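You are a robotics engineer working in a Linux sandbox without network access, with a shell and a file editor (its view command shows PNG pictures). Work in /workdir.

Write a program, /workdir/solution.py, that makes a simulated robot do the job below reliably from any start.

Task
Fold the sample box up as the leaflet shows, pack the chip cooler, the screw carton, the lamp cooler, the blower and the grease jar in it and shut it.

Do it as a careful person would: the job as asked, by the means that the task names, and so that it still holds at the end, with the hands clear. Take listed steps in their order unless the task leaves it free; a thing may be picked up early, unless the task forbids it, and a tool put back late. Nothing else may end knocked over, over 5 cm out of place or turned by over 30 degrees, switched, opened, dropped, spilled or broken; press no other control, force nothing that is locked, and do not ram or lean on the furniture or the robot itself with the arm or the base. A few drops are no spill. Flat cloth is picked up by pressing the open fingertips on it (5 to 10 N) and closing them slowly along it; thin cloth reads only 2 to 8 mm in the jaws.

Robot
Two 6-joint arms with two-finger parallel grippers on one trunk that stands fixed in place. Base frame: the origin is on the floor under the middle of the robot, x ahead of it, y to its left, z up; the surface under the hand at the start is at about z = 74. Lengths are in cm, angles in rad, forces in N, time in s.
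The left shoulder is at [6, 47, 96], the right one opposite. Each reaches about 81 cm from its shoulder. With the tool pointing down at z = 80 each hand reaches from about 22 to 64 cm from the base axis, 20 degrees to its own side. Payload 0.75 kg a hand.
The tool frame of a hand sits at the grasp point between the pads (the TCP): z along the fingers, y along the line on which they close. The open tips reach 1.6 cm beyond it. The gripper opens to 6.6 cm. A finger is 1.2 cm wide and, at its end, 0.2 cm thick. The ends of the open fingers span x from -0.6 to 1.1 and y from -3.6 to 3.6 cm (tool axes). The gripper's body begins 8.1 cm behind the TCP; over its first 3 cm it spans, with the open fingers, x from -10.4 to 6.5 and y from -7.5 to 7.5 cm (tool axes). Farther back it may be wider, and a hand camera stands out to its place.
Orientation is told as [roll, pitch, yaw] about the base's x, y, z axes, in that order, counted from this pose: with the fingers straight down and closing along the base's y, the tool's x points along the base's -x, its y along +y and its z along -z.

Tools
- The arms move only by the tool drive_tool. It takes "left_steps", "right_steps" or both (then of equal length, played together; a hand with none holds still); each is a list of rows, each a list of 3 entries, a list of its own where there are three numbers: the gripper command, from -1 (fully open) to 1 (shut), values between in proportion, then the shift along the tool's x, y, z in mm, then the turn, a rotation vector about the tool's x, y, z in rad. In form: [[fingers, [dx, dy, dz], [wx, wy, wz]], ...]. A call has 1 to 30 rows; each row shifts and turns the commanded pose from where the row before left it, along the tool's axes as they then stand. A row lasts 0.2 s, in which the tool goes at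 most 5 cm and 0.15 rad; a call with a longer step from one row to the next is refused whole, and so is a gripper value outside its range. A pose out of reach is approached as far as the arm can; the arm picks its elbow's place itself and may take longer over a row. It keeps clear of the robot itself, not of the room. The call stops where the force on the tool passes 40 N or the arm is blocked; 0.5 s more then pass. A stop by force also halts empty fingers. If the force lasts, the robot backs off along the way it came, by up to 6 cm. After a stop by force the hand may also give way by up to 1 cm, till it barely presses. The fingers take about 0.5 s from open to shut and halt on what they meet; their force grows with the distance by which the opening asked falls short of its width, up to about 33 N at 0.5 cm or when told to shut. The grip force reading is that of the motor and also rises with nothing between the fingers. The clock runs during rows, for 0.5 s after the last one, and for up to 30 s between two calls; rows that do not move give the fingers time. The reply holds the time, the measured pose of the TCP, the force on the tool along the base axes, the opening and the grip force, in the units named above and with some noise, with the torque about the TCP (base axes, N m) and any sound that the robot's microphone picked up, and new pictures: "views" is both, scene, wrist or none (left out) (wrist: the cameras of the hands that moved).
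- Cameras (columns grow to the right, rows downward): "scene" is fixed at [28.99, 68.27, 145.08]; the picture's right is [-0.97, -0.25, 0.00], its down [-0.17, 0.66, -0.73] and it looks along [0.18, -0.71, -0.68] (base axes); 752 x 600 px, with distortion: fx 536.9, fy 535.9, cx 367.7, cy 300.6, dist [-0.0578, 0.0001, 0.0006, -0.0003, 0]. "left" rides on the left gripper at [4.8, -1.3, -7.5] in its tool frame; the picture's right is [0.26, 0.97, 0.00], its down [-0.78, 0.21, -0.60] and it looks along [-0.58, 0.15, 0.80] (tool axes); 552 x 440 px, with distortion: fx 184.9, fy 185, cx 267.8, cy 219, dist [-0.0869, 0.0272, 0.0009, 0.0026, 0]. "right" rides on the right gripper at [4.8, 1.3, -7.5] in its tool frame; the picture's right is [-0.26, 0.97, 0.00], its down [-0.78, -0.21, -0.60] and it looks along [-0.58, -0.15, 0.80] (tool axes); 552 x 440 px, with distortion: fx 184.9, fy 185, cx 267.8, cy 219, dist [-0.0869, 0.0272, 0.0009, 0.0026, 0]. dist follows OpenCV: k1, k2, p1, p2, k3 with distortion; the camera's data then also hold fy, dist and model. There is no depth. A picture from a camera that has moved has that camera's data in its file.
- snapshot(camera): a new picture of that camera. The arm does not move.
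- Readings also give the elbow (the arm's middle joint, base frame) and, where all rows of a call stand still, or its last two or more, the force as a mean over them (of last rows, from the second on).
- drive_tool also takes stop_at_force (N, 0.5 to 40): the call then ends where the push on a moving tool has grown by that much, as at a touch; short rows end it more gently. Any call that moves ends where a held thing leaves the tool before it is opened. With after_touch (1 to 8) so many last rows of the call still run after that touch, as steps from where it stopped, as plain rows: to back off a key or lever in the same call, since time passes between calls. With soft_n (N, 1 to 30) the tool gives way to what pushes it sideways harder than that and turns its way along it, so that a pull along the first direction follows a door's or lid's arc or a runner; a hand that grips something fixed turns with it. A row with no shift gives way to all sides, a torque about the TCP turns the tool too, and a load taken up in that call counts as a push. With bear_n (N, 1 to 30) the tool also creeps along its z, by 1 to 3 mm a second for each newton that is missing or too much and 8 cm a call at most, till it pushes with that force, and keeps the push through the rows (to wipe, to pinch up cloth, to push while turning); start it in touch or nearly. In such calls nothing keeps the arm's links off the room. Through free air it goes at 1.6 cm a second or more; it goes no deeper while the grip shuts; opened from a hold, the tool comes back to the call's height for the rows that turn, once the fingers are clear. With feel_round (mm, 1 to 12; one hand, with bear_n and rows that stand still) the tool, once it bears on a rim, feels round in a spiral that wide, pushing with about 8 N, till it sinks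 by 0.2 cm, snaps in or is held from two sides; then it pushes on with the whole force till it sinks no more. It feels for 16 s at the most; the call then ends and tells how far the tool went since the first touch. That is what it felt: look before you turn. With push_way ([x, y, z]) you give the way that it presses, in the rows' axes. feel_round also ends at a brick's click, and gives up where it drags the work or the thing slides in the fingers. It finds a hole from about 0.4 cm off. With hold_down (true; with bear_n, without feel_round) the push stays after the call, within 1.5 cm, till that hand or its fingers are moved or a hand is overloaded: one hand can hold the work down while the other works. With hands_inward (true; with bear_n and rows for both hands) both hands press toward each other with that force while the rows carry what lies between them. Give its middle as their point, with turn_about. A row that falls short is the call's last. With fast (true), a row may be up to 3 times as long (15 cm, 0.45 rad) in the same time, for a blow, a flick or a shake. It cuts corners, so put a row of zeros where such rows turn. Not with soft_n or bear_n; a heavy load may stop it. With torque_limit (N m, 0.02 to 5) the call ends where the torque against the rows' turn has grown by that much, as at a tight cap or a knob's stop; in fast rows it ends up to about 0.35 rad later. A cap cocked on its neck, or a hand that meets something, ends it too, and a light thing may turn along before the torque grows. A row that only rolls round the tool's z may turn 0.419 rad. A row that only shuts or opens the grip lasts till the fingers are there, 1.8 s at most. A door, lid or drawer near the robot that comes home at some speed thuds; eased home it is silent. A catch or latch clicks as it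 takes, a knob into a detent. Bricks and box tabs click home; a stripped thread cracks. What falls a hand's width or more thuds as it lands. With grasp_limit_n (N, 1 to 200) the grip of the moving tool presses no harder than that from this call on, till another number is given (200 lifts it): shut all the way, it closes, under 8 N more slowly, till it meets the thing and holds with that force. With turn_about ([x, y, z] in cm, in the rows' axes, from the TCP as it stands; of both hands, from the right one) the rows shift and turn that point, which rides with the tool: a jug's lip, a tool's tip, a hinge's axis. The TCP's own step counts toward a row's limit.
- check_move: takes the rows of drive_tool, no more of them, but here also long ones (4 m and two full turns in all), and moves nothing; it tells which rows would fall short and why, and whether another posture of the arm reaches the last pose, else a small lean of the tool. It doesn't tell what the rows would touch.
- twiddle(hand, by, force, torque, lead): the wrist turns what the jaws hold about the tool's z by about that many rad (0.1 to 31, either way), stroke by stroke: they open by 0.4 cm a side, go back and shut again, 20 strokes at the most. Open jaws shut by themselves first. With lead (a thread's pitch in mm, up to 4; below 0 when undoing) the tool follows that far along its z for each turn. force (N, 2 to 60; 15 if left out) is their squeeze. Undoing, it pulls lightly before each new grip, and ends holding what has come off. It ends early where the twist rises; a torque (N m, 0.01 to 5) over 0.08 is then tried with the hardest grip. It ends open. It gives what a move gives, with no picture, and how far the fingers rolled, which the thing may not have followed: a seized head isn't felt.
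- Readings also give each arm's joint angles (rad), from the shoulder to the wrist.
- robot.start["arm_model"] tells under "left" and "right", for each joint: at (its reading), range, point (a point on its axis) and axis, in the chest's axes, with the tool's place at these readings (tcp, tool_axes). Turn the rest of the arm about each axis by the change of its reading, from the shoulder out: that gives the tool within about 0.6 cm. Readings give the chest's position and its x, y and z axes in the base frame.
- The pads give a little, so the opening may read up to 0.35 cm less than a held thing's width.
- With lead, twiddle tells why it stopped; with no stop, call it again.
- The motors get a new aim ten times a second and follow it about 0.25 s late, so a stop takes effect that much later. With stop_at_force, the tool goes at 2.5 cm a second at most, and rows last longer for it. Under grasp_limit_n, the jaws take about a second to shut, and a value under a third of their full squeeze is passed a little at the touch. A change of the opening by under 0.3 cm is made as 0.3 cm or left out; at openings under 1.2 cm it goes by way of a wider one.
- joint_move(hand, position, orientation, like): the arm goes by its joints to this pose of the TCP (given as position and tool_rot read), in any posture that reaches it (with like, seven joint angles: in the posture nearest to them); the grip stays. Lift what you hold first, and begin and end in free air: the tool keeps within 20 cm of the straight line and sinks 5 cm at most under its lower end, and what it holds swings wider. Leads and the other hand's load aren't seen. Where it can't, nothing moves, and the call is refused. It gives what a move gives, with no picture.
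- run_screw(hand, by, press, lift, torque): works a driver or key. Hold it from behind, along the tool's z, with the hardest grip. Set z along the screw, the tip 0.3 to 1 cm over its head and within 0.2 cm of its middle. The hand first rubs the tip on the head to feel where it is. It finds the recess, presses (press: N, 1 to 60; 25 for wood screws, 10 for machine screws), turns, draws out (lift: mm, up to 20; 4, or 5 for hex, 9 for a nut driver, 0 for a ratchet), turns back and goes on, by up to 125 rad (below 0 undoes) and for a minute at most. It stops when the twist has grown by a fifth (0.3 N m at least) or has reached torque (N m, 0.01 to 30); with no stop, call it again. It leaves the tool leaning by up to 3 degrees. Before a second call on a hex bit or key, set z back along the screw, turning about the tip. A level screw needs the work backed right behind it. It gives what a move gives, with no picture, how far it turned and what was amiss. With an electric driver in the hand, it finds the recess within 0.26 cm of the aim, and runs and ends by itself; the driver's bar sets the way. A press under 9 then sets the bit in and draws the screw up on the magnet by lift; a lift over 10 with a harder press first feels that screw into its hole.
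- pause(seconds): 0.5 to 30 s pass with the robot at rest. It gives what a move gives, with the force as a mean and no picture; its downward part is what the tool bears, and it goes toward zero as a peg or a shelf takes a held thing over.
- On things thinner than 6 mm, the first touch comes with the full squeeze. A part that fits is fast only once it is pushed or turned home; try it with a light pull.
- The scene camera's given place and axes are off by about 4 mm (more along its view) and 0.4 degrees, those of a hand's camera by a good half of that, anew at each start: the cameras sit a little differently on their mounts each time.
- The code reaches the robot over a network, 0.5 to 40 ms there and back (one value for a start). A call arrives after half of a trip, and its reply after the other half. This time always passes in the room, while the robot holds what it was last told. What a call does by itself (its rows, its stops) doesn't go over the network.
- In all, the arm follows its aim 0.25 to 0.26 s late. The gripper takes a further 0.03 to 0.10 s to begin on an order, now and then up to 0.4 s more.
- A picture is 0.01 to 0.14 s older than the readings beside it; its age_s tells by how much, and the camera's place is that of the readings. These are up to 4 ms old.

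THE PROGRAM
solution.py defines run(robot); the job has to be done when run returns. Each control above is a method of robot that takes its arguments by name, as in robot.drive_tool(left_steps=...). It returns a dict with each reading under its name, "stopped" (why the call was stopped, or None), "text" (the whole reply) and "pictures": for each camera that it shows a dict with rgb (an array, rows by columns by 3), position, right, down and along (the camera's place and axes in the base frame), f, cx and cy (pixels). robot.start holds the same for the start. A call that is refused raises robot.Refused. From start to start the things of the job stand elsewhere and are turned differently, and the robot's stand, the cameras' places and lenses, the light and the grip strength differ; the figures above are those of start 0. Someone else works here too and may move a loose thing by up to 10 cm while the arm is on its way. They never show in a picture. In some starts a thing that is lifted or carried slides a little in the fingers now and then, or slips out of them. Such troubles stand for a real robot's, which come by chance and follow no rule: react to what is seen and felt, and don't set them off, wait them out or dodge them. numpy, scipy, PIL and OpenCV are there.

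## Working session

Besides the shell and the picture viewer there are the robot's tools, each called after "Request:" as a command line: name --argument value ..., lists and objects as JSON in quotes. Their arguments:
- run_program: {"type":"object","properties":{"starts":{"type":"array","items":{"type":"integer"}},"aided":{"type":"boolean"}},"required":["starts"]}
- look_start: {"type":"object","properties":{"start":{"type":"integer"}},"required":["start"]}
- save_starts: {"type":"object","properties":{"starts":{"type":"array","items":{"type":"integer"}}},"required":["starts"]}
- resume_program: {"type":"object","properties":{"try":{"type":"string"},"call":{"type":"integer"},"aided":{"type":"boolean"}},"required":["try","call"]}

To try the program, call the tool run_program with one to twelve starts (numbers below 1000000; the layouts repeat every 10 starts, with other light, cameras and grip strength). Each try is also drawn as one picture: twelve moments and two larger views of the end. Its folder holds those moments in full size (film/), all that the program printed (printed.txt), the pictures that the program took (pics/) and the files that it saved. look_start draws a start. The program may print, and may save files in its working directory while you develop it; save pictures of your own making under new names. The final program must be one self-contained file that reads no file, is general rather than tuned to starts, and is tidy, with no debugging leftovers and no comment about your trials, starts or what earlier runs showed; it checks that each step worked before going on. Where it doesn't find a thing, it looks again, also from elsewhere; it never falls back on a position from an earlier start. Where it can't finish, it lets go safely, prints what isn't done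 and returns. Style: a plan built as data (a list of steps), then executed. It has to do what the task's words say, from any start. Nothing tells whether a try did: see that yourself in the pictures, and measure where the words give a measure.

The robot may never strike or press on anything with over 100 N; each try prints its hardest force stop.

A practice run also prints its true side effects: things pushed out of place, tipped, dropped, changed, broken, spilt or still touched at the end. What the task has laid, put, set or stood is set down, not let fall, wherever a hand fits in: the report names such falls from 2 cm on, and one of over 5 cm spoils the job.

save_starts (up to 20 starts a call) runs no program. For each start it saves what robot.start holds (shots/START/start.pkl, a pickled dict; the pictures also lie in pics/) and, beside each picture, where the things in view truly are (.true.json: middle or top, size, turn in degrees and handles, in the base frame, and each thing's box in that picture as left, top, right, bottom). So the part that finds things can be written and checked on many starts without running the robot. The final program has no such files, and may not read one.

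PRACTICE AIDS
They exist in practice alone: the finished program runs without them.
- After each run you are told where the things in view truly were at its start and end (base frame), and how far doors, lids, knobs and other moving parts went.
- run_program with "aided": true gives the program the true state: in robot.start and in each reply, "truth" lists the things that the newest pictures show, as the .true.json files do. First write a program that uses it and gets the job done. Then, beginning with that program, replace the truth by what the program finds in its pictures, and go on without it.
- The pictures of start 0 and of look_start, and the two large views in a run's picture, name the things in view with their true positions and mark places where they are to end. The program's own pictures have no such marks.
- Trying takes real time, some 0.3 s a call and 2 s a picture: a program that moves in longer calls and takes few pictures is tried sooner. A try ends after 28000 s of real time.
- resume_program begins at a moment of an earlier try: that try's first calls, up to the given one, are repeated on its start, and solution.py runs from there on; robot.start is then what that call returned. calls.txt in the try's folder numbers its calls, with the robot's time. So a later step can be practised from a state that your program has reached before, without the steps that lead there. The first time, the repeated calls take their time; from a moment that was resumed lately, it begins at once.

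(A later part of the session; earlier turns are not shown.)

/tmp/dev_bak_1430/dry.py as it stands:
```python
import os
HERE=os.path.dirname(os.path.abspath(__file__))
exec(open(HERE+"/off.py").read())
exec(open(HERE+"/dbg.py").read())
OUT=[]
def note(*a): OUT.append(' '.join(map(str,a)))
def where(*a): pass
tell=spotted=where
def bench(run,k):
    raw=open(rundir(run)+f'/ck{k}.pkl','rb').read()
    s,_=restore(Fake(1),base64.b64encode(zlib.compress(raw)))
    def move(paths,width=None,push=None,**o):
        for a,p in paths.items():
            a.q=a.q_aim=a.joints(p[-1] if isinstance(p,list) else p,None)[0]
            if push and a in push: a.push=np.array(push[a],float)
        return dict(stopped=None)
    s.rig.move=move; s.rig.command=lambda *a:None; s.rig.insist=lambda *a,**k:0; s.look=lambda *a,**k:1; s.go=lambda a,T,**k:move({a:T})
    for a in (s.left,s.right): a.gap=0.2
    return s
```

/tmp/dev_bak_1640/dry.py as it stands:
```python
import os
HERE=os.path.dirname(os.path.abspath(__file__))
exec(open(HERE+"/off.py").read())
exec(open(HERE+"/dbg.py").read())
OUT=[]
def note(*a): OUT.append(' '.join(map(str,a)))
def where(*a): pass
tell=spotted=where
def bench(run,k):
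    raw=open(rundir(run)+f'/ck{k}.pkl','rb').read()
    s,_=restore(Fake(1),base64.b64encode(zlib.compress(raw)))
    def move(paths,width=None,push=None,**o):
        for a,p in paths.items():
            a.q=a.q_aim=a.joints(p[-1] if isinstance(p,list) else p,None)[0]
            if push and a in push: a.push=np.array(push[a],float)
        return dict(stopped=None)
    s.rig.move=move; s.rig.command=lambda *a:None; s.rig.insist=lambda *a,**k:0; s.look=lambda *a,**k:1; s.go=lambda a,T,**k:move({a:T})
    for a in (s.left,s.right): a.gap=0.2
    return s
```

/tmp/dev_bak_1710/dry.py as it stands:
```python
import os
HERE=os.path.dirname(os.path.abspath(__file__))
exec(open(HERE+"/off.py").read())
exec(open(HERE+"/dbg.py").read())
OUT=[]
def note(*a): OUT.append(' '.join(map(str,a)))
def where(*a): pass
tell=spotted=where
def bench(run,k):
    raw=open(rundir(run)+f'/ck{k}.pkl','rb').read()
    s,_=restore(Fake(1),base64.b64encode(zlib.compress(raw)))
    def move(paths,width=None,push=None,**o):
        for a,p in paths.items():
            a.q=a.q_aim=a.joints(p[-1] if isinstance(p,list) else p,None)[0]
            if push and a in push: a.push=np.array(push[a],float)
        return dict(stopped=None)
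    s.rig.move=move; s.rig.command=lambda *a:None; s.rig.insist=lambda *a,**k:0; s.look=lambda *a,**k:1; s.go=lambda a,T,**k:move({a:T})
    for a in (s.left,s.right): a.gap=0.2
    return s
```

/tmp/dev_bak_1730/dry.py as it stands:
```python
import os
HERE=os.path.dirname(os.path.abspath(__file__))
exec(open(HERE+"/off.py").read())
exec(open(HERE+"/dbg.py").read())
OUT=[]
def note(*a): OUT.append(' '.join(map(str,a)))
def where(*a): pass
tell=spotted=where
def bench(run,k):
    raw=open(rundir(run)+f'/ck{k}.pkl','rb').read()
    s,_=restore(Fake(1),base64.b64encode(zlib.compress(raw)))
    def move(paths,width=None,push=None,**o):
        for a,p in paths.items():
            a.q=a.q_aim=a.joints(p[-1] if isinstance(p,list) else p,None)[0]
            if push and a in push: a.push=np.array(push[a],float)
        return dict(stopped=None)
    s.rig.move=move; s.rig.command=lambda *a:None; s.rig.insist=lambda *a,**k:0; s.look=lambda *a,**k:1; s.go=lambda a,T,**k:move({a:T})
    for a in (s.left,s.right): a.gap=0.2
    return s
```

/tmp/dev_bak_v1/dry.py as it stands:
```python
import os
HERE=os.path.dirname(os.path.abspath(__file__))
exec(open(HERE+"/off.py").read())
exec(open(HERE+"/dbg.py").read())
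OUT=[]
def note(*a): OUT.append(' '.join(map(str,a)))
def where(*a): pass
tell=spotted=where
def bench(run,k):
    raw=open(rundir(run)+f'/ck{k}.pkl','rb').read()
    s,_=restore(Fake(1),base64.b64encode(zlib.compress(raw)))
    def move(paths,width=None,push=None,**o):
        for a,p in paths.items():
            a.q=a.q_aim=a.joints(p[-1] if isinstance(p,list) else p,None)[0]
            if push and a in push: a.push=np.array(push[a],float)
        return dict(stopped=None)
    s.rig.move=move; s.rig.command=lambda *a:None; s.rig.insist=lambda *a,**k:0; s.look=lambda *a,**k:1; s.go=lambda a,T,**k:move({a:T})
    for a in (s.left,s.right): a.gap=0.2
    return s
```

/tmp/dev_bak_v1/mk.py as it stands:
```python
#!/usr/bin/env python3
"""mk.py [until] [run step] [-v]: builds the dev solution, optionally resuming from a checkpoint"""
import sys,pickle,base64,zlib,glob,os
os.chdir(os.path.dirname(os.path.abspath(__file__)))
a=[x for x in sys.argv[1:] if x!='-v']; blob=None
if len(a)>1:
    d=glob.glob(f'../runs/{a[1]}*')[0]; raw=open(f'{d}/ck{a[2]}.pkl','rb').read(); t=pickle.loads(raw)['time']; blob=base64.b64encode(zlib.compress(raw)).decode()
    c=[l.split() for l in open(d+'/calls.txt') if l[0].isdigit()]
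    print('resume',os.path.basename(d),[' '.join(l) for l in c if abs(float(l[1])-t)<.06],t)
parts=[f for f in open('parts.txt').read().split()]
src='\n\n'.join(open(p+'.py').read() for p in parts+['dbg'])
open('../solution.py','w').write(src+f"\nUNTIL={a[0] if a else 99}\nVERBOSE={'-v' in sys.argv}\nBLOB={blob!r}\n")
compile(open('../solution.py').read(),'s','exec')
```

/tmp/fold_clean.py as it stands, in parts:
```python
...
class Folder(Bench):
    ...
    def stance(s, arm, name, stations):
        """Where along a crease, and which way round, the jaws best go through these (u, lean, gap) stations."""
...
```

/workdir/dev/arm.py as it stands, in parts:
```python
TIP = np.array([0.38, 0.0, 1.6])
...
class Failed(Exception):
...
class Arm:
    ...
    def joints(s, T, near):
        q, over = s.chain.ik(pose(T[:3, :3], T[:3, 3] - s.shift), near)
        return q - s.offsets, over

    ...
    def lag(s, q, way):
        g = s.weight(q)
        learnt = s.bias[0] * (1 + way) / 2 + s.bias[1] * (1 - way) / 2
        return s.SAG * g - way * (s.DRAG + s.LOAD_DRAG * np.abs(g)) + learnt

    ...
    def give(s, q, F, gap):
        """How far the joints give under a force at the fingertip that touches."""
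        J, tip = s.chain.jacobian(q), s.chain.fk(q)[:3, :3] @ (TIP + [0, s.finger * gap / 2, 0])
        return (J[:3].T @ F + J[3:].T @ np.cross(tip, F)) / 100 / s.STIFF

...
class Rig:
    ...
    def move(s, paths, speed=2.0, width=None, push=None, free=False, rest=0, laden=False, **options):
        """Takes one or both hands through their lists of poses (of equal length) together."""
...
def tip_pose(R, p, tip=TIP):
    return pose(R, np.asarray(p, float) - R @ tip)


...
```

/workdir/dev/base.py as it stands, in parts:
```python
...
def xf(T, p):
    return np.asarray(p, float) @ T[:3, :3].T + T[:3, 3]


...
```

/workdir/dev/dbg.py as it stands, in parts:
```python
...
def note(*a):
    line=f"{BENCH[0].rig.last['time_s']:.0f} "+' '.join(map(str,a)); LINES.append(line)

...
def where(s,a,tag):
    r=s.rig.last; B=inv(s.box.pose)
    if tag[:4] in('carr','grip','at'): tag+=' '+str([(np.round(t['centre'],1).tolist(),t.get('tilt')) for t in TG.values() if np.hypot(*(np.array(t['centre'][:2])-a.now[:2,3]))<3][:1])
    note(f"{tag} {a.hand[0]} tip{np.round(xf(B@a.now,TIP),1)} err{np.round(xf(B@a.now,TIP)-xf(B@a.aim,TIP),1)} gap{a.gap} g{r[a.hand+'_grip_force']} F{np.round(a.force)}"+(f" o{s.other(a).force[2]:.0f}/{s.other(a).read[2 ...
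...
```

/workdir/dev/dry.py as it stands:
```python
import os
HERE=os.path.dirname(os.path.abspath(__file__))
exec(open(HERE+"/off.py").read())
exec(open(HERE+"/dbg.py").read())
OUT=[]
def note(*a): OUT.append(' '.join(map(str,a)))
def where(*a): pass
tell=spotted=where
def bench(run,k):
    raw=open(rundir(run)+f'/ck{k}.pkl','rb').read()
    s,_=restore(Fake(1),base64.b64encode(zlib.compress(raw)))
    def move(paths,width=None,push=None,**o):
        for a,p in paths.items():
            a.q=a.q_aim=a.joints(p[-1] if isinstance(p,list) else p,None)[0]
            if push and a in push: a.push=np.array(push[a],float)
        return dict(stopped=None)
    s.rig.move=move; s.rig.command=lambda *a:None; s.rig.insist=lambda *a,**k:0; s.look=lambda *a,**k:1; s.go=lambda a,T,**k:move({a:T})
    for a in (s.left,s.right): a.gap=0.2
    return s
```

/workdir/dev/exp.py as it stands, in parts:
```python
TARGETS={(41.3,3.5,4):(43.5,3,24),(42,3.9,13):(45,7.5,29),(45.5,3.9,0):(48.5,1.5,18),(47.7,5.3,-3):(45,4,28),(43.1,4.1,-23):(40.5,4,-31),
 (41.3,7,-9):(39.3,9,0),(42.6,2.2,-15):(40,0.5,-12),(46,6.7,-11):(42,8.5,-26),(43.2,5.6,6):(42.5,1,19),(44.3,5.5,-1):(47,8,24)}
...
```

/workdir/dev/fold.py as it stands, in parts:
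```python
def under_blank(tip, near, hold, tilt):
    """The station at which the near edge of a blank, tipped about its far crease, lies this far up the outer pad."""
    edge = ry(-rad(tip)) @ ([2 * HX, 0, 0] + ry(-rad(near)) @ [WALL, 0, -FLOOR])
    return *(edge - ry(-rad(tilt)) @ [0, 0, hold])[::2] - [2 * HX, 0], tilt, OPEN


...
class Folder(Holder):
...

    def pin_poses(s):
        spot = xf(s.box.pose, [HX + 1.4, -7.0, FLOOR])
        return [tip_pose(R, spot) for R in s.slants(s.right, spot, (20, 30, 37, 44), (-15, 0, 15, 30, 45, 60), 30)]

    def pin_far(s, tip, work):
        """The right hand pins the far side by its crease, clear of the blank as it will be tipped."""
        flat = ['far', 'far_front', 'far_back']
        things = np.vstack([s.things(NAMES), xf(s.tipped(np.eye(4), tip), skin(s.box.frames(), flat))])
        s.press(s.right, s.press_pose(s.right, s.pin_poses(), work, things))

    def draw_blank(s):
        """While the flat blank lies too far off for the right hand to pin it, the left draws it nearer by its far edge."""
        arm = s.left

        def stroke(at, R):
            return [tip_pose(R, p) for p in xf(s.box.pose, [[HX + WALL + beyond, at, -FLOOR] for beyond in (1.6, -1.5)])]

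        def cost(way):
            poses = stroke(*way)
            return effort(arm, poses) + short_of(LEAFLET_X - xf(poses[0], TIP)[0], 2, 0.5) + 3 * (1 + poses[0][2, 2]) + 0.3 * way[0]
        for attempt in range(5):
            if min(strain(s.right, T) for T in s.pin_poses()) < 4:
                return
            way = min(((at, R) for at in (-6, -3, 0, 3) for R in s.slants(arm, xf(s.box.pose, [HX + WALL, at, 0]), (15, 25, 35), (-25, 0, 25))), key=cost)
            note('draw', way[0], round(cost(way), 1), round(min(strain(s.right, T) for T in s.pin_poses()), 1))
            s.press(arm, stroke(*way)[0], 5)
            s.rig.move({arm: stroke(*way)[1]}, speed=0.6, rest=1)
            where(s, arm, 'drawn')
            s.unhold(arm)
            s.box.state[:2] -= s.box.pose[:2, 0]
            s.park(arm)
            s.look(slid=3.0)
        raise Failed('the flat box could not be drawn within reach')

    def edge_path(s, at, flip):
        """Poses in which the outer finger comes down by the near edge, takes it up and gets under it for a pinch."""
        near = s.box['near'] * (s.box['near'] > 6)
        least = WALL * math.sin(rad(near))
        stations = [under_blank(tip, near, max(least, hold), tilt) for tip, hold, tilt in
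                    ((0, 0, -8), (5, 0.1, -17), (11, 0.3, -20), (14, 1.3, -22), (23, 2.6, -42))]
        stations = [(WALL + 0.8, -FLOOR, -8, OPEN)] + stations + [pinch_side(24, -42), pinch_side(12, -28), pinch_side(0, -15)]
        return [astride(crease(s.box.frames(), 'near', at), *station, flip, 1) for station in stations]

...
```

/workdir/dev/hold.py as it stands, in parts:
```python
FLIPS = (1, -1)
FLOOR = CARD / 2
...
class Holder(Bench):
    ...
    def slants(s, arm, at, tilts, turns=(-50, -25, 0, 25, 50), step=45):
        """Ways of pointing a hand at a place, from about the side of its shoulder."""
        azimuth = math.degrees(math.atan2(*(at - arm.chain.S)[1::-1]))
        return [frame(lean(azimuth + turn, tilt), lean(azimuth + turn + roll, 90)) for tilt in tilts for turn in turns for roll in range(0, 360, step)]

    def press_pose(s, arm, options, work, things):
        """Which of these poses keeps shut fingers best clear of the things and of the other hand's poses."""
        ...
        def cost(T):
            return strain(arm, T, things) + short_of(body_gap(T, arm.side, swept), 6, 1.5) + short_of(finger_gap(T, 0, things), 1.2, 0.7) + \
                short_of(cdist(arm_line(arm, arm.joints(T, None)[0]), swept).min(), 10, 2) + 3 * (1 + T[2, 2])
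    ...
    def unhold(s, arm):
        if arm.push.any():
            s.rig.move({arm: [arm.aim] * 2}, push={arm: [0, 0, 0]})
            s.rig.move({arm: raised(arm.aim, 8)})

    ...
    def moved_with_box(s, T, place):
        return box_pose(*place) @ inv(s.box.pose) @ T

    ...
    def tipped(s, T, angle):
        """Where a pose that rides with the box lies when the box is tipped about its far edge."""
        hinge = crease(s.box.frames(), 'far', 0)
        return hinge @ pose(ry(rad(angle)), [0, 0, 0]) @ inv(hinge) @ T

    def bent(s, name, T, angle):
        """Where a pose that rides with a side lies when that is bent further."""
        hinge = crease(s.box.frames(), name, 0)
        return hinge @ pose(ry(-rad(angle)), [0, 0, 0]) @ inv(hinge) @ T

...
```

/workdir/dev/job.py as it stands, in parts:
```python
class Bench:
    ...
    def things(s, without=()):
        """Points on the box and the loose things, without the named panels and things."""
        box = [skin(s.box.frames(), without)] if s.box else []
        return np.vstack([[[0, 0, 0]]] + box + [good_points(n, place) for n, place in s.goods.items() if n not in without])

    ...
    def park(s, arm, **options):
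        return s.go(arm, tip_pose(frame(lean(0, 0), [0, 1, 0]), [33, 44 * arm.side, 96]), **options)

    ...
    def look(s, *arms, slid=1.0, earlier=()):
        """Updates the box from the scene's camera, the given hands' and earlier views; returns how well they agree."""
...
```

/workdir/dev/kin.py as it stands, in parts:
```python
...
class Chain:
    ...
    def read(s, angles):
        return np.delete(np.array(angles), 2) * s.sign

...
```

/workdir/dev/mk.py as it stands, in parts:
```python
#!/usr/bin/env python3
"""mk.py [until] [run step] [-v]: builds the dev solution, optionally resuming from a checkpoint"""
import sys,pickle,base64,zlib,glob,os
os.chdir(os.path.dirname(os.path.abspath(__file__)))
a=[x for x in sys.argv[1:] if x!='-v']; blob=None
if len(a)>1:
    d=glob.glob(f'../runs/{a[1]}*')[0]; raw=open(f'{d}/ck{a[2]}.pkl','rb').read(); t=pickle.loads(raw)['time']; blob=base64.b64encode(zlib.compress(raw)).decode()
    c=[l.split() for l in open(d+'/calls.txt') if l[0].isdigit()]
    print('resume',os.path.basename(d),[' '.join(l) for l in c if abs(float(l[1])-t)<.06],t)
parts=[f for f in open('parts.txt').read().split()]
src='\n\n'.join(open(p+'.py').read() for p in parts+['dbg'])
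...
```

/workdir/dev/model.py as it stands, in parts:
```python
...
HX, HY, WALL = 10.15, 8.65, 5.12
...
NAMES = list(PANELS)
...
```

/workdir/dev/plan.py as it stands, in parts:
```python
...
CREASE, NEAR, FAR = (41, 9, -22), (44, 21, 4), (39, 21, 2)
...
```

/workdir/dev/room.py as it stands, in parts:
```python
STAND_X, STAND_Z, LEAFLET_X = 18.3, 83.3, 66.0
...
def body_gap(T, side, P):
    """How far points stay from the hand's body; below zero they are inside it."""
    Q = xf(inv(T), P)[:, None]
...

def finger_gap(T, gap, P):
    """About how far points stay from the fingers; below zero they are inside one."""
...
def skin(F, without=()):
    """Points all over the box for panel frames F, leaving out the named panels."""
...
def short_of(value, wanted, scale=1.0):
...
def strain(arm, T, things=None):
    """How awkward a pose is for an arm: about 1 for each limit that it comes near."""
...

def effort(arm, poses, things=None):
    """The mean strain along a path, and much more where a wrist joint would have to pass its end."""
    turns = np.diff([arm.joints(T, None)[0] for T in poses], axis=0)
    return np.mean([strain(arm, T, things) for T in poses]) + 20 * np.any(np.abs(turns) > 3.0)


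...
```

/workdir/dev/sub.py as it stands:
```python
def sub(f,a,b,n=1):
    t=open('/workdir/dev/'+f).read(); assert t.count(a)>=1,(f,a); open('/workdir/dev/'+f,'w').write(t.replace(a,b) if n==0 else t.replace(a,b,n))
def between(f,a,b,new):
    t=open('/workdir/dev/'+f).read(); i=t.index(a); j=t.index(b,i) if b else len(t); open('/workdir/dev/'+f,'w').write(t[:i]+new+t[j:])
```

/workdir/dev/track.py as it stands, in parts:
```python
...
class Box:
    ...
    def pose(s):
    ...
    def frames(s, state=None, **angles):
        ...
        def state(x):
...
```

```bash
cd /workdir/dev; cat > /tmp/pin.py <<'E'
__file__="/workdir/dev/x"; exec(open("/workdir/dev/dry.py").read())
s=bench('127_start315',4)
def later(T):
    return [s.moved_with_box(P, place) for P, place in zip((s.tipped(s.bent('near', T, -50), 58), s.bent('near', T, 69)), (CREASE,NEAR))]
def cost(stance):
    path = s.edge_path(*stance)
    return 4 * effort(s.left, path[:2] + path[3::2] + later(path[-1]), s.things(NAMES)) + (stance[0] / 8) ** 2
def press(arm,T,force=20):
    q,over=arm.joints(T,None); inward=s.box.pose[:3,0]
    out=f"strain {strain(arm,T):.1f} tilt {math.degrees(math.acos(-T[2,2])):.0f} over {over:.1f} q {q} "
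    for F in ([0,0,-20.],np.array([0,0,-24.])-5*inward):
        qc=q-arm.lag(q,np.array([0,.5,-1,0,0,0]))+arm.give(q,np.array(F),0); out+=f" qc {qc[1:3]}"
    print(s.box.state[:3],out)
s.press=press
for k,place in enumerate([(40,8,17.9),(48.6,-.2,23),(41.3,3.5,4),(42,3.9,13),(45.5,3.9,0),(47.7,5.3,-3),(46,6.7,-11),(43.2,5.6,6),(44.3,5.5,-1),CREASE]):
    if k==1:
        print(s.right.offsets,s.right.shift)
    s.box.state[:3]=place
    st=min(((at,f) for at in (-3,0,3,6) for f in FLIPS),key=cost)
    s.pin_far(26,s.edge_path(*st)[::2])
E
python3 /tmp/pin.py; for r in 124_start318 125_start312 125_start317; do echo $r; sed -n '/== 3 /,/== 4 /p' /workdir/runs/$r/notes.txt | grep -v look | cut -c1-150 | head -22; done
```

```text
[40.   8.  17.9] strain 5.8 tilt 37 over -2.4 q [0.76 1.17 0.76 0.34 0.66 0.43]  qc [1.2  0.78] qc [1.22 0.79]
[ 0.01  0.01 -0.    0.   -0.05 -0.03] [-0.08 -0.06  0.27]
[48.6 -0.2 23. ] strain 4.4 tilt 44 over -3.2 q [0.67 1.16 0.85 0.   0.42 0.41]  qc [1.19 0.86] qc [1.21 0.88]
[41.3  3.5  4. ] strain 1.0 tilt 37 over -6.0 q [ 0.62  1.01  1.1   0.69  0.66 -0.17]  qc [1.04 1.11] qc [1.05 1.12]
[42.   3.9 13. ] strain 1.9 tilt 37 over -4.9 q [0.69 1.05 1.01 0.42 0.54 0.33]  qc [1.08 1.03] qc [1.1  1.04]
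[45.5  3.9  0. ] strain 1.7 tilt 37 over -5.1 q [0.64 1.04 1.03 0.42 0.53 0.32]  qc [1.07 1.04] qc [1.09 1.05]
[47.7  5.3 -3. ] strain 3.8 tilt 37 over -3.2 q [0.63 1.12 0.86 0.36 0.62 0.4 ]  qc [1.16 0.87] qc [1.17 0.88]
[ 46.    6.7 -11. ] strain 1.4 tilt 37 over -5.4 q [0.65 1.03 1.05 0.44 0.52 0.31]  qc [1.06 1.07] qc [1.08 1.08]
[43.2  5.6  6. ] strain 2.4 tilt 37 over -4.4 q [0.69 1.07 0.96 0.4  0.57 0.35]  qc [1.1  0.98] qc [1.12 0.99]
[44.3  5.5 -1. ] strain 1.6 tilt 37 over -5.2 q [0.67 1.04 1.03 0.43 0.53 0.32]  qc [1.07 1.05] qc [1.09 1.06]
[ 41.   9. -22.] strain 0.0 tilt 30 over -8.5 q [0.74 0.9  1.27 0.34 0.53 2.12]  qc [0.94 1.29] qc [0.95 1.3 ]
124_start318
392 == 3 crease_far (41, 9, -22)
392 stance (3, -1) 2.1
407 held r tip[11.4 -7.1  0.3] err[-0.2 -0.1  0. ] gap0.0 g16.4 F[11.  9. 21.]  [ 39.9   3.8 -29. ] 
410 down l tip[-13.1   3.2  -0.1] err[-0.3  0.2 -0.5] gap6.59 g0.1 F[ 3. -1.  4.] o22/75.82  [ 39.9   3.8 -29. ] 
411 in l tip[-12.5   3.3  -0.1] err[-0.5  0.3 -0.4] gap6.59 g0.5 F[-20.  19.   8.] o20/75.81  [ 39.9   3.8 -29. ] 
414 down l tip[-12.5   3.2  -0. ] err[-0.1  0.2 -0.4] gap6.59 g0.1 F[-3.  3.  5.] o21/75.82  [ 39.9   3.8 -29. ] 
416 in l tip[-12.5   3.2  -0.1] err[-0.5  0.2 -0.4] gap6.59 g0.2 F[-17.  16.   7.] o20/75.81  [ 39.9   3.8 -29. ] 
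419 down l tip[-12.1   3.1   0.2] err[ 0.1  0.1 -0.2] gap6.59 g0.4 F[-2.  2. 12.] o20/75.82  [ 39.9   3.8 -29. ] 
420 in l tip[-12.    3.2   0.2] err[ 0.   0.2 -0.2] gap6.59 g0.4 F[-14.  12.   6.] o20/75.82  [ 39.9   3.8 -29. ] 
420 edge l tip[-11.9   3.3   0.2] err[ 0.1  0.3 -0.1] gap6.59 g0.6 F[-16.  17.   4.] o21/75.81  [ 40.    3.8 -29. ] 
423 lifted l tip[-11.6   3.4   5.3] err[ 0.   0.4 -0.3] gap6.59 g1.0 F[ 0. -4. -4.] o21/75.83 n3 f9 F2 K3 [ 40.2   3.8 -30. ] 
424 wedged l tip[-11.4   3.6   5.5] err[-0.4  0.6 -0.7] gap6.62 g0.6 F[-5.  3. -3.] o25/75.82 n7 f9 F2 K2 [ 40.3   3.8 -30. ] 
426 scooped l tip[-9.   2.9 10.2] err[ 0.1 -0.1 -0. ] gap6.59 g0.0 F[ 6. -8. -6.] o20/75.85 n12 [ 40.3   3.9 -31. ] 
428 pinch l tip[-10.1   3.   10.4] err[ 0.1  0.  -0. ] gap0.0 g15.9 F[ 6. -9. -6.] o21/75.84 n12 [ 40.3   3.9 -31. ] 
432 stance (1.5, -1) 2.2
436 down l tip[-13.2   1.6  -0.1] err[-0.4  0.1 -0.5] gap6.59 g0.0 F[ 1. -1.  4.] o20/75.84 n12 [ 40.2   3.9 -31. ] 
437 in l tip[-12.4   1.6  -0.2] err[-0.7  0.1 -0.5] gap6.59 g0.9 F[-12.  13.   6.] o20/75.84 n12 [ 40.2   3.9 -31. ] 
440 down l tip[-12.3   1.7   0.2] err[ 0.2  0.2 -0.2] gap6.59 g0.3 F[ 0. -2.  9.] o20/75.84 n12 [ 40.2   3.9 -31. ] 
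442 in l tip[-12.3   1.6   0.1] err[-0.6  0.1 -0.3] gap6.59 g0.1 F[-13.  14.  12.] o19/75.84 n12 [ 40.2   3.9 -31. ] 
443 edge l tip[-11.8   1.6   0.2] err[-0.1  0.1 -0.1] gap6.59 g0.5 F[-9. 13.  4.] o21/75.84 n12 [ 40.2   3.9 -31. ] 
445 lifted l tip[-11.    1.6   5.9] err[-0.   0.1 -0.1] gap6.59 g0.7 F[  6. -12.  -6.] o21/75.84 n22 f9 F2 K2 [ 40.3   3.8 -31. ] 
447 wedged l tip[-10.7   1.5   7.1] err[-0.1  0.  -0.2] gap6.59 g0.0 F[ 4. -7. -6.] o26/75.83 n22 f12 F2 K3 [ 40.4   3.8 -31. ] 
125_start312
354 == 3 crease_far (41, 9, -22)
354 stance (6, -1) 5.5
367 held r tip[11.6 -7.   0.4] err[ 0.1  0.  -0.1] gap0.0 g23.8 F[20. 15. 14.]  [48.3 -0.5 23. ] 
370 down l tip[-12.7   6.3   0.5] err[0.1 0.3 0.1] gap6.57 g0.1 F[ 4. -8. 17.] o13/75.74  [48.3 -0.5 23. ] 
371 in l tip[-12.1   6.1   0.5] err[-0.1  0.1  0.1] gap6.59 g0.3 F[-16.  10.  12.] o15/75.74  [48.3 -0.5 23. ] 
372 edge l tip[-12.    6.1   0.5] err[-0.   0.1  0.1] gap6.59 g0.3 F[-22.  18.   8.] o15/75.74  [48.3 -0.5 23. ] 
375 lifted l tip[-11.7   6.4   5.3] err[-0.   0.4 -0.3] gap6.59 g0.4 F[-11.   4.  -7.] o14/75.74 n3 f9 F1 K3 [48.5 -0.3 22. ] 
376 wedged l tip[-9.1  6.2  6.6] err[1.9 0.2 0.5] gap6.59 g0.1 F[ 3. -7. -5.] o24/75.76  [48.4 -0.4 22. ] 
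378 scooped l tip[-9.1  5.9 10.2] err[-0.  -0.1 -0.1] gap6.59 g0.1 F[-6. 16.  3.] o20/75.76  [48.4 -0.4 22. ] 
380 pinch l tip[-10.3   5.9  10.1] err[-0.1 -0.1 -0.3] gap0.0 g24.6 F[-2. 12.  2.] o20/75.75  [48.4 -0.4 22. ] 
383 stance (4.5, -1) 8.0
388 down l tip[-12.8   4.7   0.5] err[-0.   0.2  0.1] gap6.57 g0.1 F[ 3. -8. 16.] o21/75.75  [48.4 -0.4 22. ] 
389 in l tip[-12.1   4.7   0.5] err[-0.1  0.2  0.2] gap6.59 g0.1 F[-17.  13.  11.] o20/75.75  [48.4 -0.4 22. ] 
390 edge l tip[-12.    4.6   0.5] err[-0.   0.1  0.2] gap6.59 g0.2 F[-22.  22.   7.] o20/75.74  [48.4 -0.4 22. ] 
392 lifted l tip[-11.6   4.8   5.4] err[ 0.   0.3 -0.2] gap6.59 g0.6 F[-10.   3.  -7.] o19/75.75 n3 f9 F2 K3 [48.6 -0.2 22. ] 
394 wedged l tip[-11.4   4.6   6.2] err[-0.4  0.1  0.1] gap6.59 g0.6 F[-12.   2.  -6.] o23/75.75 n4 f11 F2 K3 [48.6 -0.2 22. ] 
395 scooped l tip[-9.5  4.4 10.2] err[-0.3 -0.1 -0. ] gap6.59 g0.1 F[-3.  5.  3.] o21/75.77 n5 f20 F3 K6 [49.  0. 22.] 
398 pinch l tip[-10.3   4.5   9.9] err[-0.1 -0.  -0.5] gap0.21 g31.3 F[-4. 20.  0.] o21/75.80 n23 f22 fF1 F4 K4 [49.2  0.1 21. ] 
414 held r tip[11.8 -7.   0.3] err[ 0.3 -0.  -0.1] gap0.0 g23.9 F[ 6.  4. 18.] n73 [ 41.1   8.9 -22. ] 
425 tipped l tip[-1.7  3.4 20.1] err[-0.5 -0.7  0.1] gap0.2 g31.0 F[-12.   7.   2.] o20/75.27 n31 f52 fF4 F3 K8 [ 44.9   6.9 -18. ] 
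436 == 4 turn_side near
125_start317
376 == 3 crease_far (41, 9, -22)
376 stance (0, -1) 14.1
390 held r tip[11.6 -6.8  0.4] err[ 0.   0.2 -0. ] gap0.0 g19.7 F[16. 15. 15.]  [37.2  4.3 27. ] 
390 ODD drive_tool {'left hand out of reach, approached as far as the arm can': "row 4 (row 4: the arm would meet the robot's body; short by 0.4 cm an
393 ODD drive_tool {'left hand out of reach, approached as far as the arm can': "row 1 (row 1: the arm would meet the robot's body; short by 0.9 cm an
394 down l tip[-12.8   0.    1.5] err[-0.   0.   1.2] gap6.56 g0.1 F[ 0. -4. -1.] o15/75.61  [37.2  4.3 27. ] 
395 in l tip[-11.9   0.1   0.4] err[0.1 0.1 0. ] gap6.59 g1.4 F[ -5. -18.   0.] o15/75.61  [37.2  4.3 27. ] 
396 edge l tip[-11.8   0.2   0.4] err[0.2 0.2 0. ] gap6.59 g1.1 F[-9. -1. -7.] o15/75.60  [37.2  4.3 26. ] 
399 lifted l tip[-11.6   0.2   5.3] err[ 0.1  0.2 -0.3] gap6.59 g0.9 F[ -5. -12. -10.] o15/75.60 n12 f8 F1 K2 [37.3  4.4 26. ] 
400 wedged l tip[-11.3   0.1   6.1] err[-0.3  0.1 -0. ] gap6.59 g1.4 F[ -6. -18.  -6.] o21/75.61 n20 f8 F1 K1 [37.3  4.4 26. ] 
402 scooped l tip[-9.4  0.1  9.9] err[-0.3  0.1 -0.3] gap6.56 g0.1 F[-3. 20.  2.] o18/75.62 n22 K1 [37.2  4.3 26. ] 
404 pinch l tip[-10.2   0.   10.2] err[-0.   0.  -0.2] gap0.0 g21.1 F[-3. 19.  2.] o20/75.61 n22 K1 [37.2  4.3 26. ] 
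407 stance (-1.5, -1) 12.9
412 down l tip[-12.5  -1.   -0.3] err[ 0.3  0.5 -0.6] gap6.59 g0.2 F[-2.  4.  8.] o19/75.60 n22 [37.2  4.3 26. ] 
413 in l tip[-11.   -1.1  -0.3] err[ 0.4  0.4 -0.7] gap6.59 g0.1 F[  6. -18.  -4.] o20/75.60 n22 [37.2  4.3 26. ] 
414 edge l tip[-11.   -1.3   0.3] err[ 0.4  0.2 -0.1] gap6.59 g0.0 F[  4. -14.  -7.] o19/75.60 n23 [37.2  4.3 26. ] 
417 lifted l tip[-10.1  -1.6   5.8] err[ 0.2 -0.1 -0.1] gap6.59 g0.0 F[  2. -10.  -8.] o19/75.60 n35 f7 F1 K2 [37.3  4.3 26. ] 
419 wedged l tip[-9.7 -1.5  7. ] err[ 0.2 -0.  -0.4] gap6.59 g0.0 F[  1.  -6. -10.] o21/75.60 n44 f8 F2 K1 [37.3  4.3 26. ] 
420 scooped l tip[-8.  -1.4 11.8] err[ 0.   0.1 -0.1] gap6.59 g0.1 F[-4. 22.  1.] o19/75.61 n25 K1 [37.2  4.3 26. ] 
423 pinch l tip[-10.1  -1.4  10.3] err[ 0.1  0.1 -0.1] gap0.0 g21.0 F[-3. 22.  1.] o18/75.61 n25 K1 [37.2  4.3 26. ] 
426 stance (0, -1) 12.1
429 ODD drive_tool {'left hand out of reach, approached as far as the arm can': "row 1 (row 1: the arm would meet the robot's body; short by 0.7 cm an
```

```bash
cd /workdir/dev; python3 - <<'E'
from sub import *
between('fold.py','''    def pin_poses(s):''','''    def edge_path''','''    def draw_blank(s):
        """While the flat blank lies too far off for the right hand to pin it, a fingertip draws it in by a far edge."""
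        def stroke(edge, R):
            return [tip_pose(R, p) for p in xf(s.box.pose, [[edge[0] + beyond, edge[1], -FLOOR] for beyond in (1.6, -2.0)])]

        def cost(way):
            arm, poses = way[0], stroke(*way[1:])
            return effort(arm, poses, s.things(NAMES)) + stretch(arm, poses[0]) + 3 * (1 + poses[0][2, 2]) + 0.4 * way[1][1] + \\
                short_of(LEAFLET_X - xf(poses[0], TIP)[0], 2, 0.5) + short_of(finger_gap(poses[0], 0, s.things(NAMES)), 1.5, 0.5)
        for attempt in range(6):
            if np.linalg.norm((xf(s.box.pose, PIN) - s.right.chain.S)[:2]) < PIN_REACH:
                return
            arm, *way = min(((arm, edge, R) for arm in (s.left, s.right) for edge in FAR_EDGES
                             for R in s.slants(arm, xf(s.box.pose, [*edge, 0]), (20, 30, 40), (-15, 15))), key=cost)
            note('draw', arm.hand, way[0], round(cost((arm, *way)), 1), round(np.linalg.norm((xf(s.box.pose, PIN) - s.right.chain.S)[:2]), 1))
            s.press(arm, stroke(*way)[0], 5)
            s.rig.move({arm: stroke(*way)[1]}, speed=0.6, rest=1)
            where(s, arm, 'drawn')
            s.unhold(arm)
            s.box.state[:3] -= *1.5 * s.box.pose[:2, 0], 3
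            s.look(arm, slid=2.0)
            s.park(arm)
        raise Failed('the flat box could not be drawn within reach')

    def pin_far(s, tip, work):
        """The right hand pins the far side by its crease, clear of the blank as it will be tipped."""
        arm, flat = s.right, ['far', 'far_front', 'far_back']
        things = np.vstack([s.things(NAMES), xf(s.tipped(np.eye(4), tip), skin(s.box.frames(), flat))])
        spot = xf(s.box.pose, PIN)
        s.press(arm, s.press_pose(arm, [tip_pose(R, spot) for R in s.slants(arm, spot, (20, 30, 37, 44), (-15, 0, 15, 30, 45, 60), 30)], work, things))

''')
sub('fold.py','''def under_blank(''','''PIN, PIN_REACH = (HX + 1.4, -7.0, FLOOR), 69.5
FAR_EDGES = [(9.75, -17.5), (15.08, -11), (15.27, -6), (15.27, -1)]


def under_blank(''')
sub('room.py','''def effort(''','''def stretch(arm, T):
    """Grows fast where the shoulder has too little travel left to press with."""
    return short_of(1.13, arm.joints(T, None)[0][1], 0.02)


def effort(''')
sub('hold.py','''            return strain(arm, T, things) + short_of(body_gap(T, arm.side, swept), 6, 1.5)''','''            return strain(arm, T, things) + stretch(arm, T) + short_of(body_gap(T, arm.side, swept), 6, 1.5)''')
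E
echo "$(cat parts.main) exp" > parts.txt; ./mk.py 6 125_start315 3; cp parts.main parts.txt
```

```text
resume 125_start315 ['162 371.0 s drive_tool'] 371.0
```

Request:
resume_program --try "125_start315" --call 162 --aided true

```text
start 315: the program ran to its end; ended at 556 s after 103 calls; force stops 0; side effects: none; picture: runs/128_start315/film.png
truly, at the start (base frame, cm): sample box middle [44.3, 5.5, 74.1], turned -1.0 degrees; chip cooler middle [40.8, -25.3, 75.2], turned -91.0 degrees; sample box inside top [44.3, 5.7, 74.3], turned -1.0 degrees; screw carton middle [49.3, -33.8, 75.1], turned -88.0 degrees; lamp cooler middle [49.5, -19.9, 75.2], turned -71.0 degrees; blower middle [60.0, -19.5, 75.0], turned -92.0 degrees; grease jar middle [48.3, -26.9, 75.4], turned -87.0 degrees; sample box left side middle [31.6, 5.6, 74.1], turned to 0.0 degrees (shut 90.0, open 0.0); sample box left back ear middle [31.8, 16.8, 74.1], turned to 0.0 degrees (shut 90.0, open 0.0); sample box left front ear middle [31.5, -5.6, 74.1], turned to -0.0 degrees (shut 90.0, open 0.0); sample box inner wall middle [44.1, -11.5, 74.1], turned to -0.0 degrees (shut 90.0, open 0.0); sample box back wall middle [44.5, 16.7, 74.1], turned to -0.0 degrees (shut 90.0, open 0.0); sample box front wall middle [44.2, -5.7, 74.1], turned to -0.0 degrees (shut 90.0, open 0.0); sample box wall top middle [44.2, -8.6, 74.1], turned to -0.0 degrees (shut 90.0, open 0.0); sample box left lid wing middle [32.9, 27.9, 74.1], turned to 0.0 degrees (shut 90.0, open 0.0); sample box lid middle [44.6, 27.4, 74.1], turned to 0.0 degrees (shut 90.0, open 0.0)
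truly, at the end (base frame, cm): sample box middle [38.6, 21.0, 74.2], turned 2.0 degrees; chip cooler middle [40.8, -25.3, 75.2], turned -91.0 degrees; sample box inside top [38.6, 21.1, 74.3], turned 2.0 degrees; screw carton middle [49.3, -33.8, 75.1], turned -88.0 degrees; lamp cooler middle [49.5, -19.9, 75.2], turned -71.0 degrees; blower middle [60.0, -19.5, 75.0], turned -92.0 degrees; grease jar middle [48.3, -26.9, 75.4], turned -87.0 degrees; sample box left side middle [28.2, 20.6, 76.7], turned to 84.0 degrees (shut 90.0, open 0.0); sample box left front ear middle [28.6, 9.3, 76.7], turned to -1.1 degrees (shut 90.0, open 0.0); sample box left back ear middle [27.8, 31.7, 76.7], turned to -1.0 degrees (shut 90.0, open 0.0); sample box front wall middle [39.0, 9.7, 74.2], turned to 0.6 degrees (shut 90.0, open 0.0); sample box wall top middle [39.1, 6.8, 74.2], turned to 0.3 degrees (shut 90.0, open 0.0); sample box inner wall middle [39.2, 4.0, 74.3], turned to 0.1 degrees (shut 90.0, open 0.0); sample box back wall middle [38.2, 32.2, 74.2], turned to -0.0 degrees (shut 90.0, open 0.0); sample box right side middle [51.1, 21.4, 75.3], turned to 27.5 degrees (shut 90.0, open 0.0); sample box right front ear middle [51.4, 10.2, 75.4], turned to 1.2 degrees (shut 90.0, open 0.0)
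truly, parts that move: sample box left side turns from 90 (shut) to 0 (open) degrees: 0 at the start, -1.8 to 141.1 on the way, 84 at the end; sample box left back ear turns from 90 (shut) to 0 (open) degrees: 0 at the start, -10.7 to 0 on the way, -1 at the end; sample box left front ear turns from 90 (shut) to 0 (open) degrees: -0 at the start, -10.4 to 0.3 on the way, -1.1 at the end; sample box inner wall turns from 90 (shut) to 0 (open) degrees: -0 at the start, -0 to 0.1 on the way, 0.1 at the end; sample box back wall turns from 90 (shut) to 0 (open) degrees: -0 at the start, -1.8 to 1.5 on the way, -0 at the end; sample box front wall turns from 90 (shut) to 0 (open) degrees: -0 at the start, -0 to 3.7 on the way, 0.6 at the end; sample box wall top turns from 90 (shut) to 0 (open) degrees: -0 at the start, -0 to 0.3 on the way, 0.3 at the end; sample box left lid wing turns from 90 (shut) to 0 (open) degrees: 0 at the start, 0 to 0 on the way, 0 at the end
```

```bash
cd /workdir/runs/128_start315; sed -n 1,60p notes.txt | cut -c1-200
```

```text
371 == 3 draw_blank
371 draw left (15.27, -6) -1.1 75.9
377 look#0 279 1.00 [45.   9.1 24.8]  | d[ 0.3  0.2 -0.2] 
381 held l tip[16.9 -6.2  0.2] err[ 0.  -0.2  0. ] gap0.0 g22.9 F[ 3. -3.  6.]  [44.7  8.9 25. ] 
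383 drawn l tip[14.1 -5.5  0.2] err[0.9 0.5 0.3] gap0.0 g23.1 F[15. -8. -3.]  [43.   8.6 23. ] 
385 look#1 290 1.00 [42.8  8.6 21.8]  | d[ 0.3  0.2 -0.2] 
390 draw right (9.75, -17.5) -4.8 73.3
396 look#2 395 0.90 [42.9  8.7 21.8]  | d[ 0.4  0.3 -0.2] 
400 held r tip[ 11.4 -17.1   0.2] err[ 0.   0.4 -0. ] gap0.0 g26.1 F[-10.  -9.   6.]  [42.5  8.4 22. ] 
402 drawn r tip[  8.  -17.7   0.3] err[ 0.2 -0.2  0.4] gap0.0 g25.8 F[17. 13. -3.]  [41.2  8.3 18. ] 
405 look#3 417 0.92 [41.4  8.6 18.2]  | d[0.3 0.3 0.2] 
409 draw right (9.75, -17.5) -5.9 71.6
415 look#4 399 0.89 [41.5  8.6 18.2]  | d[0.4 0.3 0.2] 
419 held r tip[ 11.4 -17.4   0.2] err[ 0.   0.1 -0. ] gap0.0 g26.3 F[-15. -14.  11.]  [41.1  8.3 18. ] 
421 drawn r tip[  8.  -17.8   0.3] err[ 0.3 -0.3  0.4] gap0.0 g25.8 F[16. 13. -3.]  [39.8  8.3 15. ] 
423 look#5 424 0.90 [40.   8.6 14.7]  | d[0.4 0.3 0.7] 
428 draw right (9.75, -17.5) -6.2 69.9
443 look#6 336 1.00 [40.1  8.6 14.8]  | d[0.5 0.3 0.8] 
447 held r tip[ 11.4 -17.4   0.2] err[0.1 0.1 0. ] gap0.0 g25.7 F[-7. -7.  9.]  [39.6  8.3 14. ] 
449 drawn r tip[  7.9 -17.8   0.2] err[ 0.2 -0.3  0.4] gap0.0 g25.6 F[17. 12. -1.]  [38.2  8.5 11. ] 
451 look#7 352 0.95 [38.5  8.8 10.6]  | d[0.4 0.3 0.6] 
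466 == 4 crease_far (41, 9, -22)
466 stance (-3, -1) 12.9
476 look#8 369 0.83 [38.5  8.8 10.5]  | d[0.4 0.3 0.5] 
480 held r tip[11.5 -6.9  0.3] err[-0.1  0.1 -0.1] gap0.0 g26.1 F[-1. -1. 19.]  [38.1  8.5 10. ] 
480 look#9 325 1.00 [38.5  8.8 10.5]  | d[0.4 0.3 0.5] 
481 ODD drive_tool {'left hand out of reach, approached as far as the arm can': "row 1 (row 1: the arm would meet the robot's body; short by 0.4 cm and 0.0 rad)"}
483 down l tip[-12.7  -2.7   0.9] err[0.1 0.3 0.6] gap6.59 g0.1 F[ 3. -9. -2.] o20/75.51  [38.1  8.5 10. ] 
484 in l tip[-11.8  -2.6  -0. ] err[ 0.2  0.4 -0.4] gap6.59 g0.6 F[-13.  10.   4.] o20/75.51 n-2 [38.1  8.5 10. ] 
485 edge l tip[-11.8  -2.6   0.2] err[ 0.2  0.4 -0.2] gap6.59 g0.9 F[-16.  14.   4.] o19/75.51 n-2 [38.1  8.5 10. ] 
487 lifted l tip[-11.5  -2.8   5.5] err[ 0.1  0.2 -0.2] gap6.59 g0.7 F[-7. -1. -8.] o18/75.52 n3 f10 F2 [38.3  8.5 11. ] 
489 wedged l tip[-11.4  -3.    6.2] err[-0.3  0.   0. ] gap6.59 g0.5 F[-9. -6. -5.] o23/75.51 n4 f12 F2 [38.4  8.5 11. ] 
490 scooped l tip[-9.6 -3.1 10.2] err[-0.5 -0.1 -0.1] gap6.59 g1.0 F[  2. -14.  -6.] o17/75.52 n5 f21 F3 [38.8  8.5 11. ] 
493 pinch l tip[-9.8 -3.  10.4] err[0.4 0.  0. ] gap0.18 g32.4 F[  9. -17.  -3.] o15/75.54 n20 f26 F4 [39.1  8.6 11. ] 
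497 look#10 285 0.66 [38.6  9.  11.3] n73 f6 | d[0.4 0.7 0.3] n71 f10
503 look#11 479 0.76 [ 40.8   8.8 -21.5] n76 f9 | d[0.4 0.2 0.5] n73 f10
507 held r tip[11.7 -6.8  0.4] err[ 0.2  0.2 -0. ] gap0.0 g25.4 F[ 8.  8. 16.] n73 f1 [ 40.3   8.7 -22. ] 
518 tipped l tip[-1.7 -3.5 19.6] err[-0.7 -0.7 -0.4] gap0.18 g33.0 F[-11.   4.  -3.] o18/75.92 n30 f52 fF3 F1 [ 44.4   6.7 -18. ] 
524 look#12 475 0.78 [ 40.8   8.6 -21.9] n77 f30 | d[0.5 0.2 0.1] n73 f28 fF1 F2 K-2
529 == 5 turn_side near
531 look#13 176 0.99 [44.  20.6  2.8] n74 f29 | d[ 0.4  0.  -0.2] n73 f28 fF1 F2 K-2
549 over l tip[-7.9 -2.3  1.8] err[0.1 0.1 0.1] gap0.18 g32.9 F[-7.  3.  4.] n141 f28 nF-10 fF1 nB-11 F1 [44.1 20.5  1. ] 
556 look#14 285 0.95 [39.  21.1  2.4] n83 f28 | d[0.4 0.1 0.4] n84 f28 nF-1 fF1
556 END n84 f28 nF-1 fF1 | ch[  0.6 -46.3   1.1] sc[  8.8 -55.1   1. ] la[  9.5 -41.3   1.1] bl[ 20.  -41.2   0.9] gr[  8.  -48.2   1.3]
```

```bash
cd /workdir/dev; python3 - <<'E'
from sub import *
sub('fold.py','FLOOR), 69.5','FLOOR), 70.5')
between('exp.py','TARGETS=','PUSHES=','''TARGETS={(41.3,3.5,4):(41.3,3,24),(42,3.9,13):(44.5,7,26),(45.5,3.9,0):(48.3,4,17),(47.7,5.3,-3):(48.4,7.2,13),(43.1,4.1,-23):(41,2,-26),
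 (41.3,7,-9):(40.2,7,0),(42.6,2.2,-15):(40.5,1.5,-5),(46,6.7,-11):(48.4,7.2,-25),(43.2,5.6,6):(41.3,7,22),(44.3,5.5,-1):(47.5,6.3,23)}
''')
E
echo "$(cat parts.main) exp" > parts.txt; ./mk.py 6; cp parts.main parts.txt
```

```text
(no output)
```

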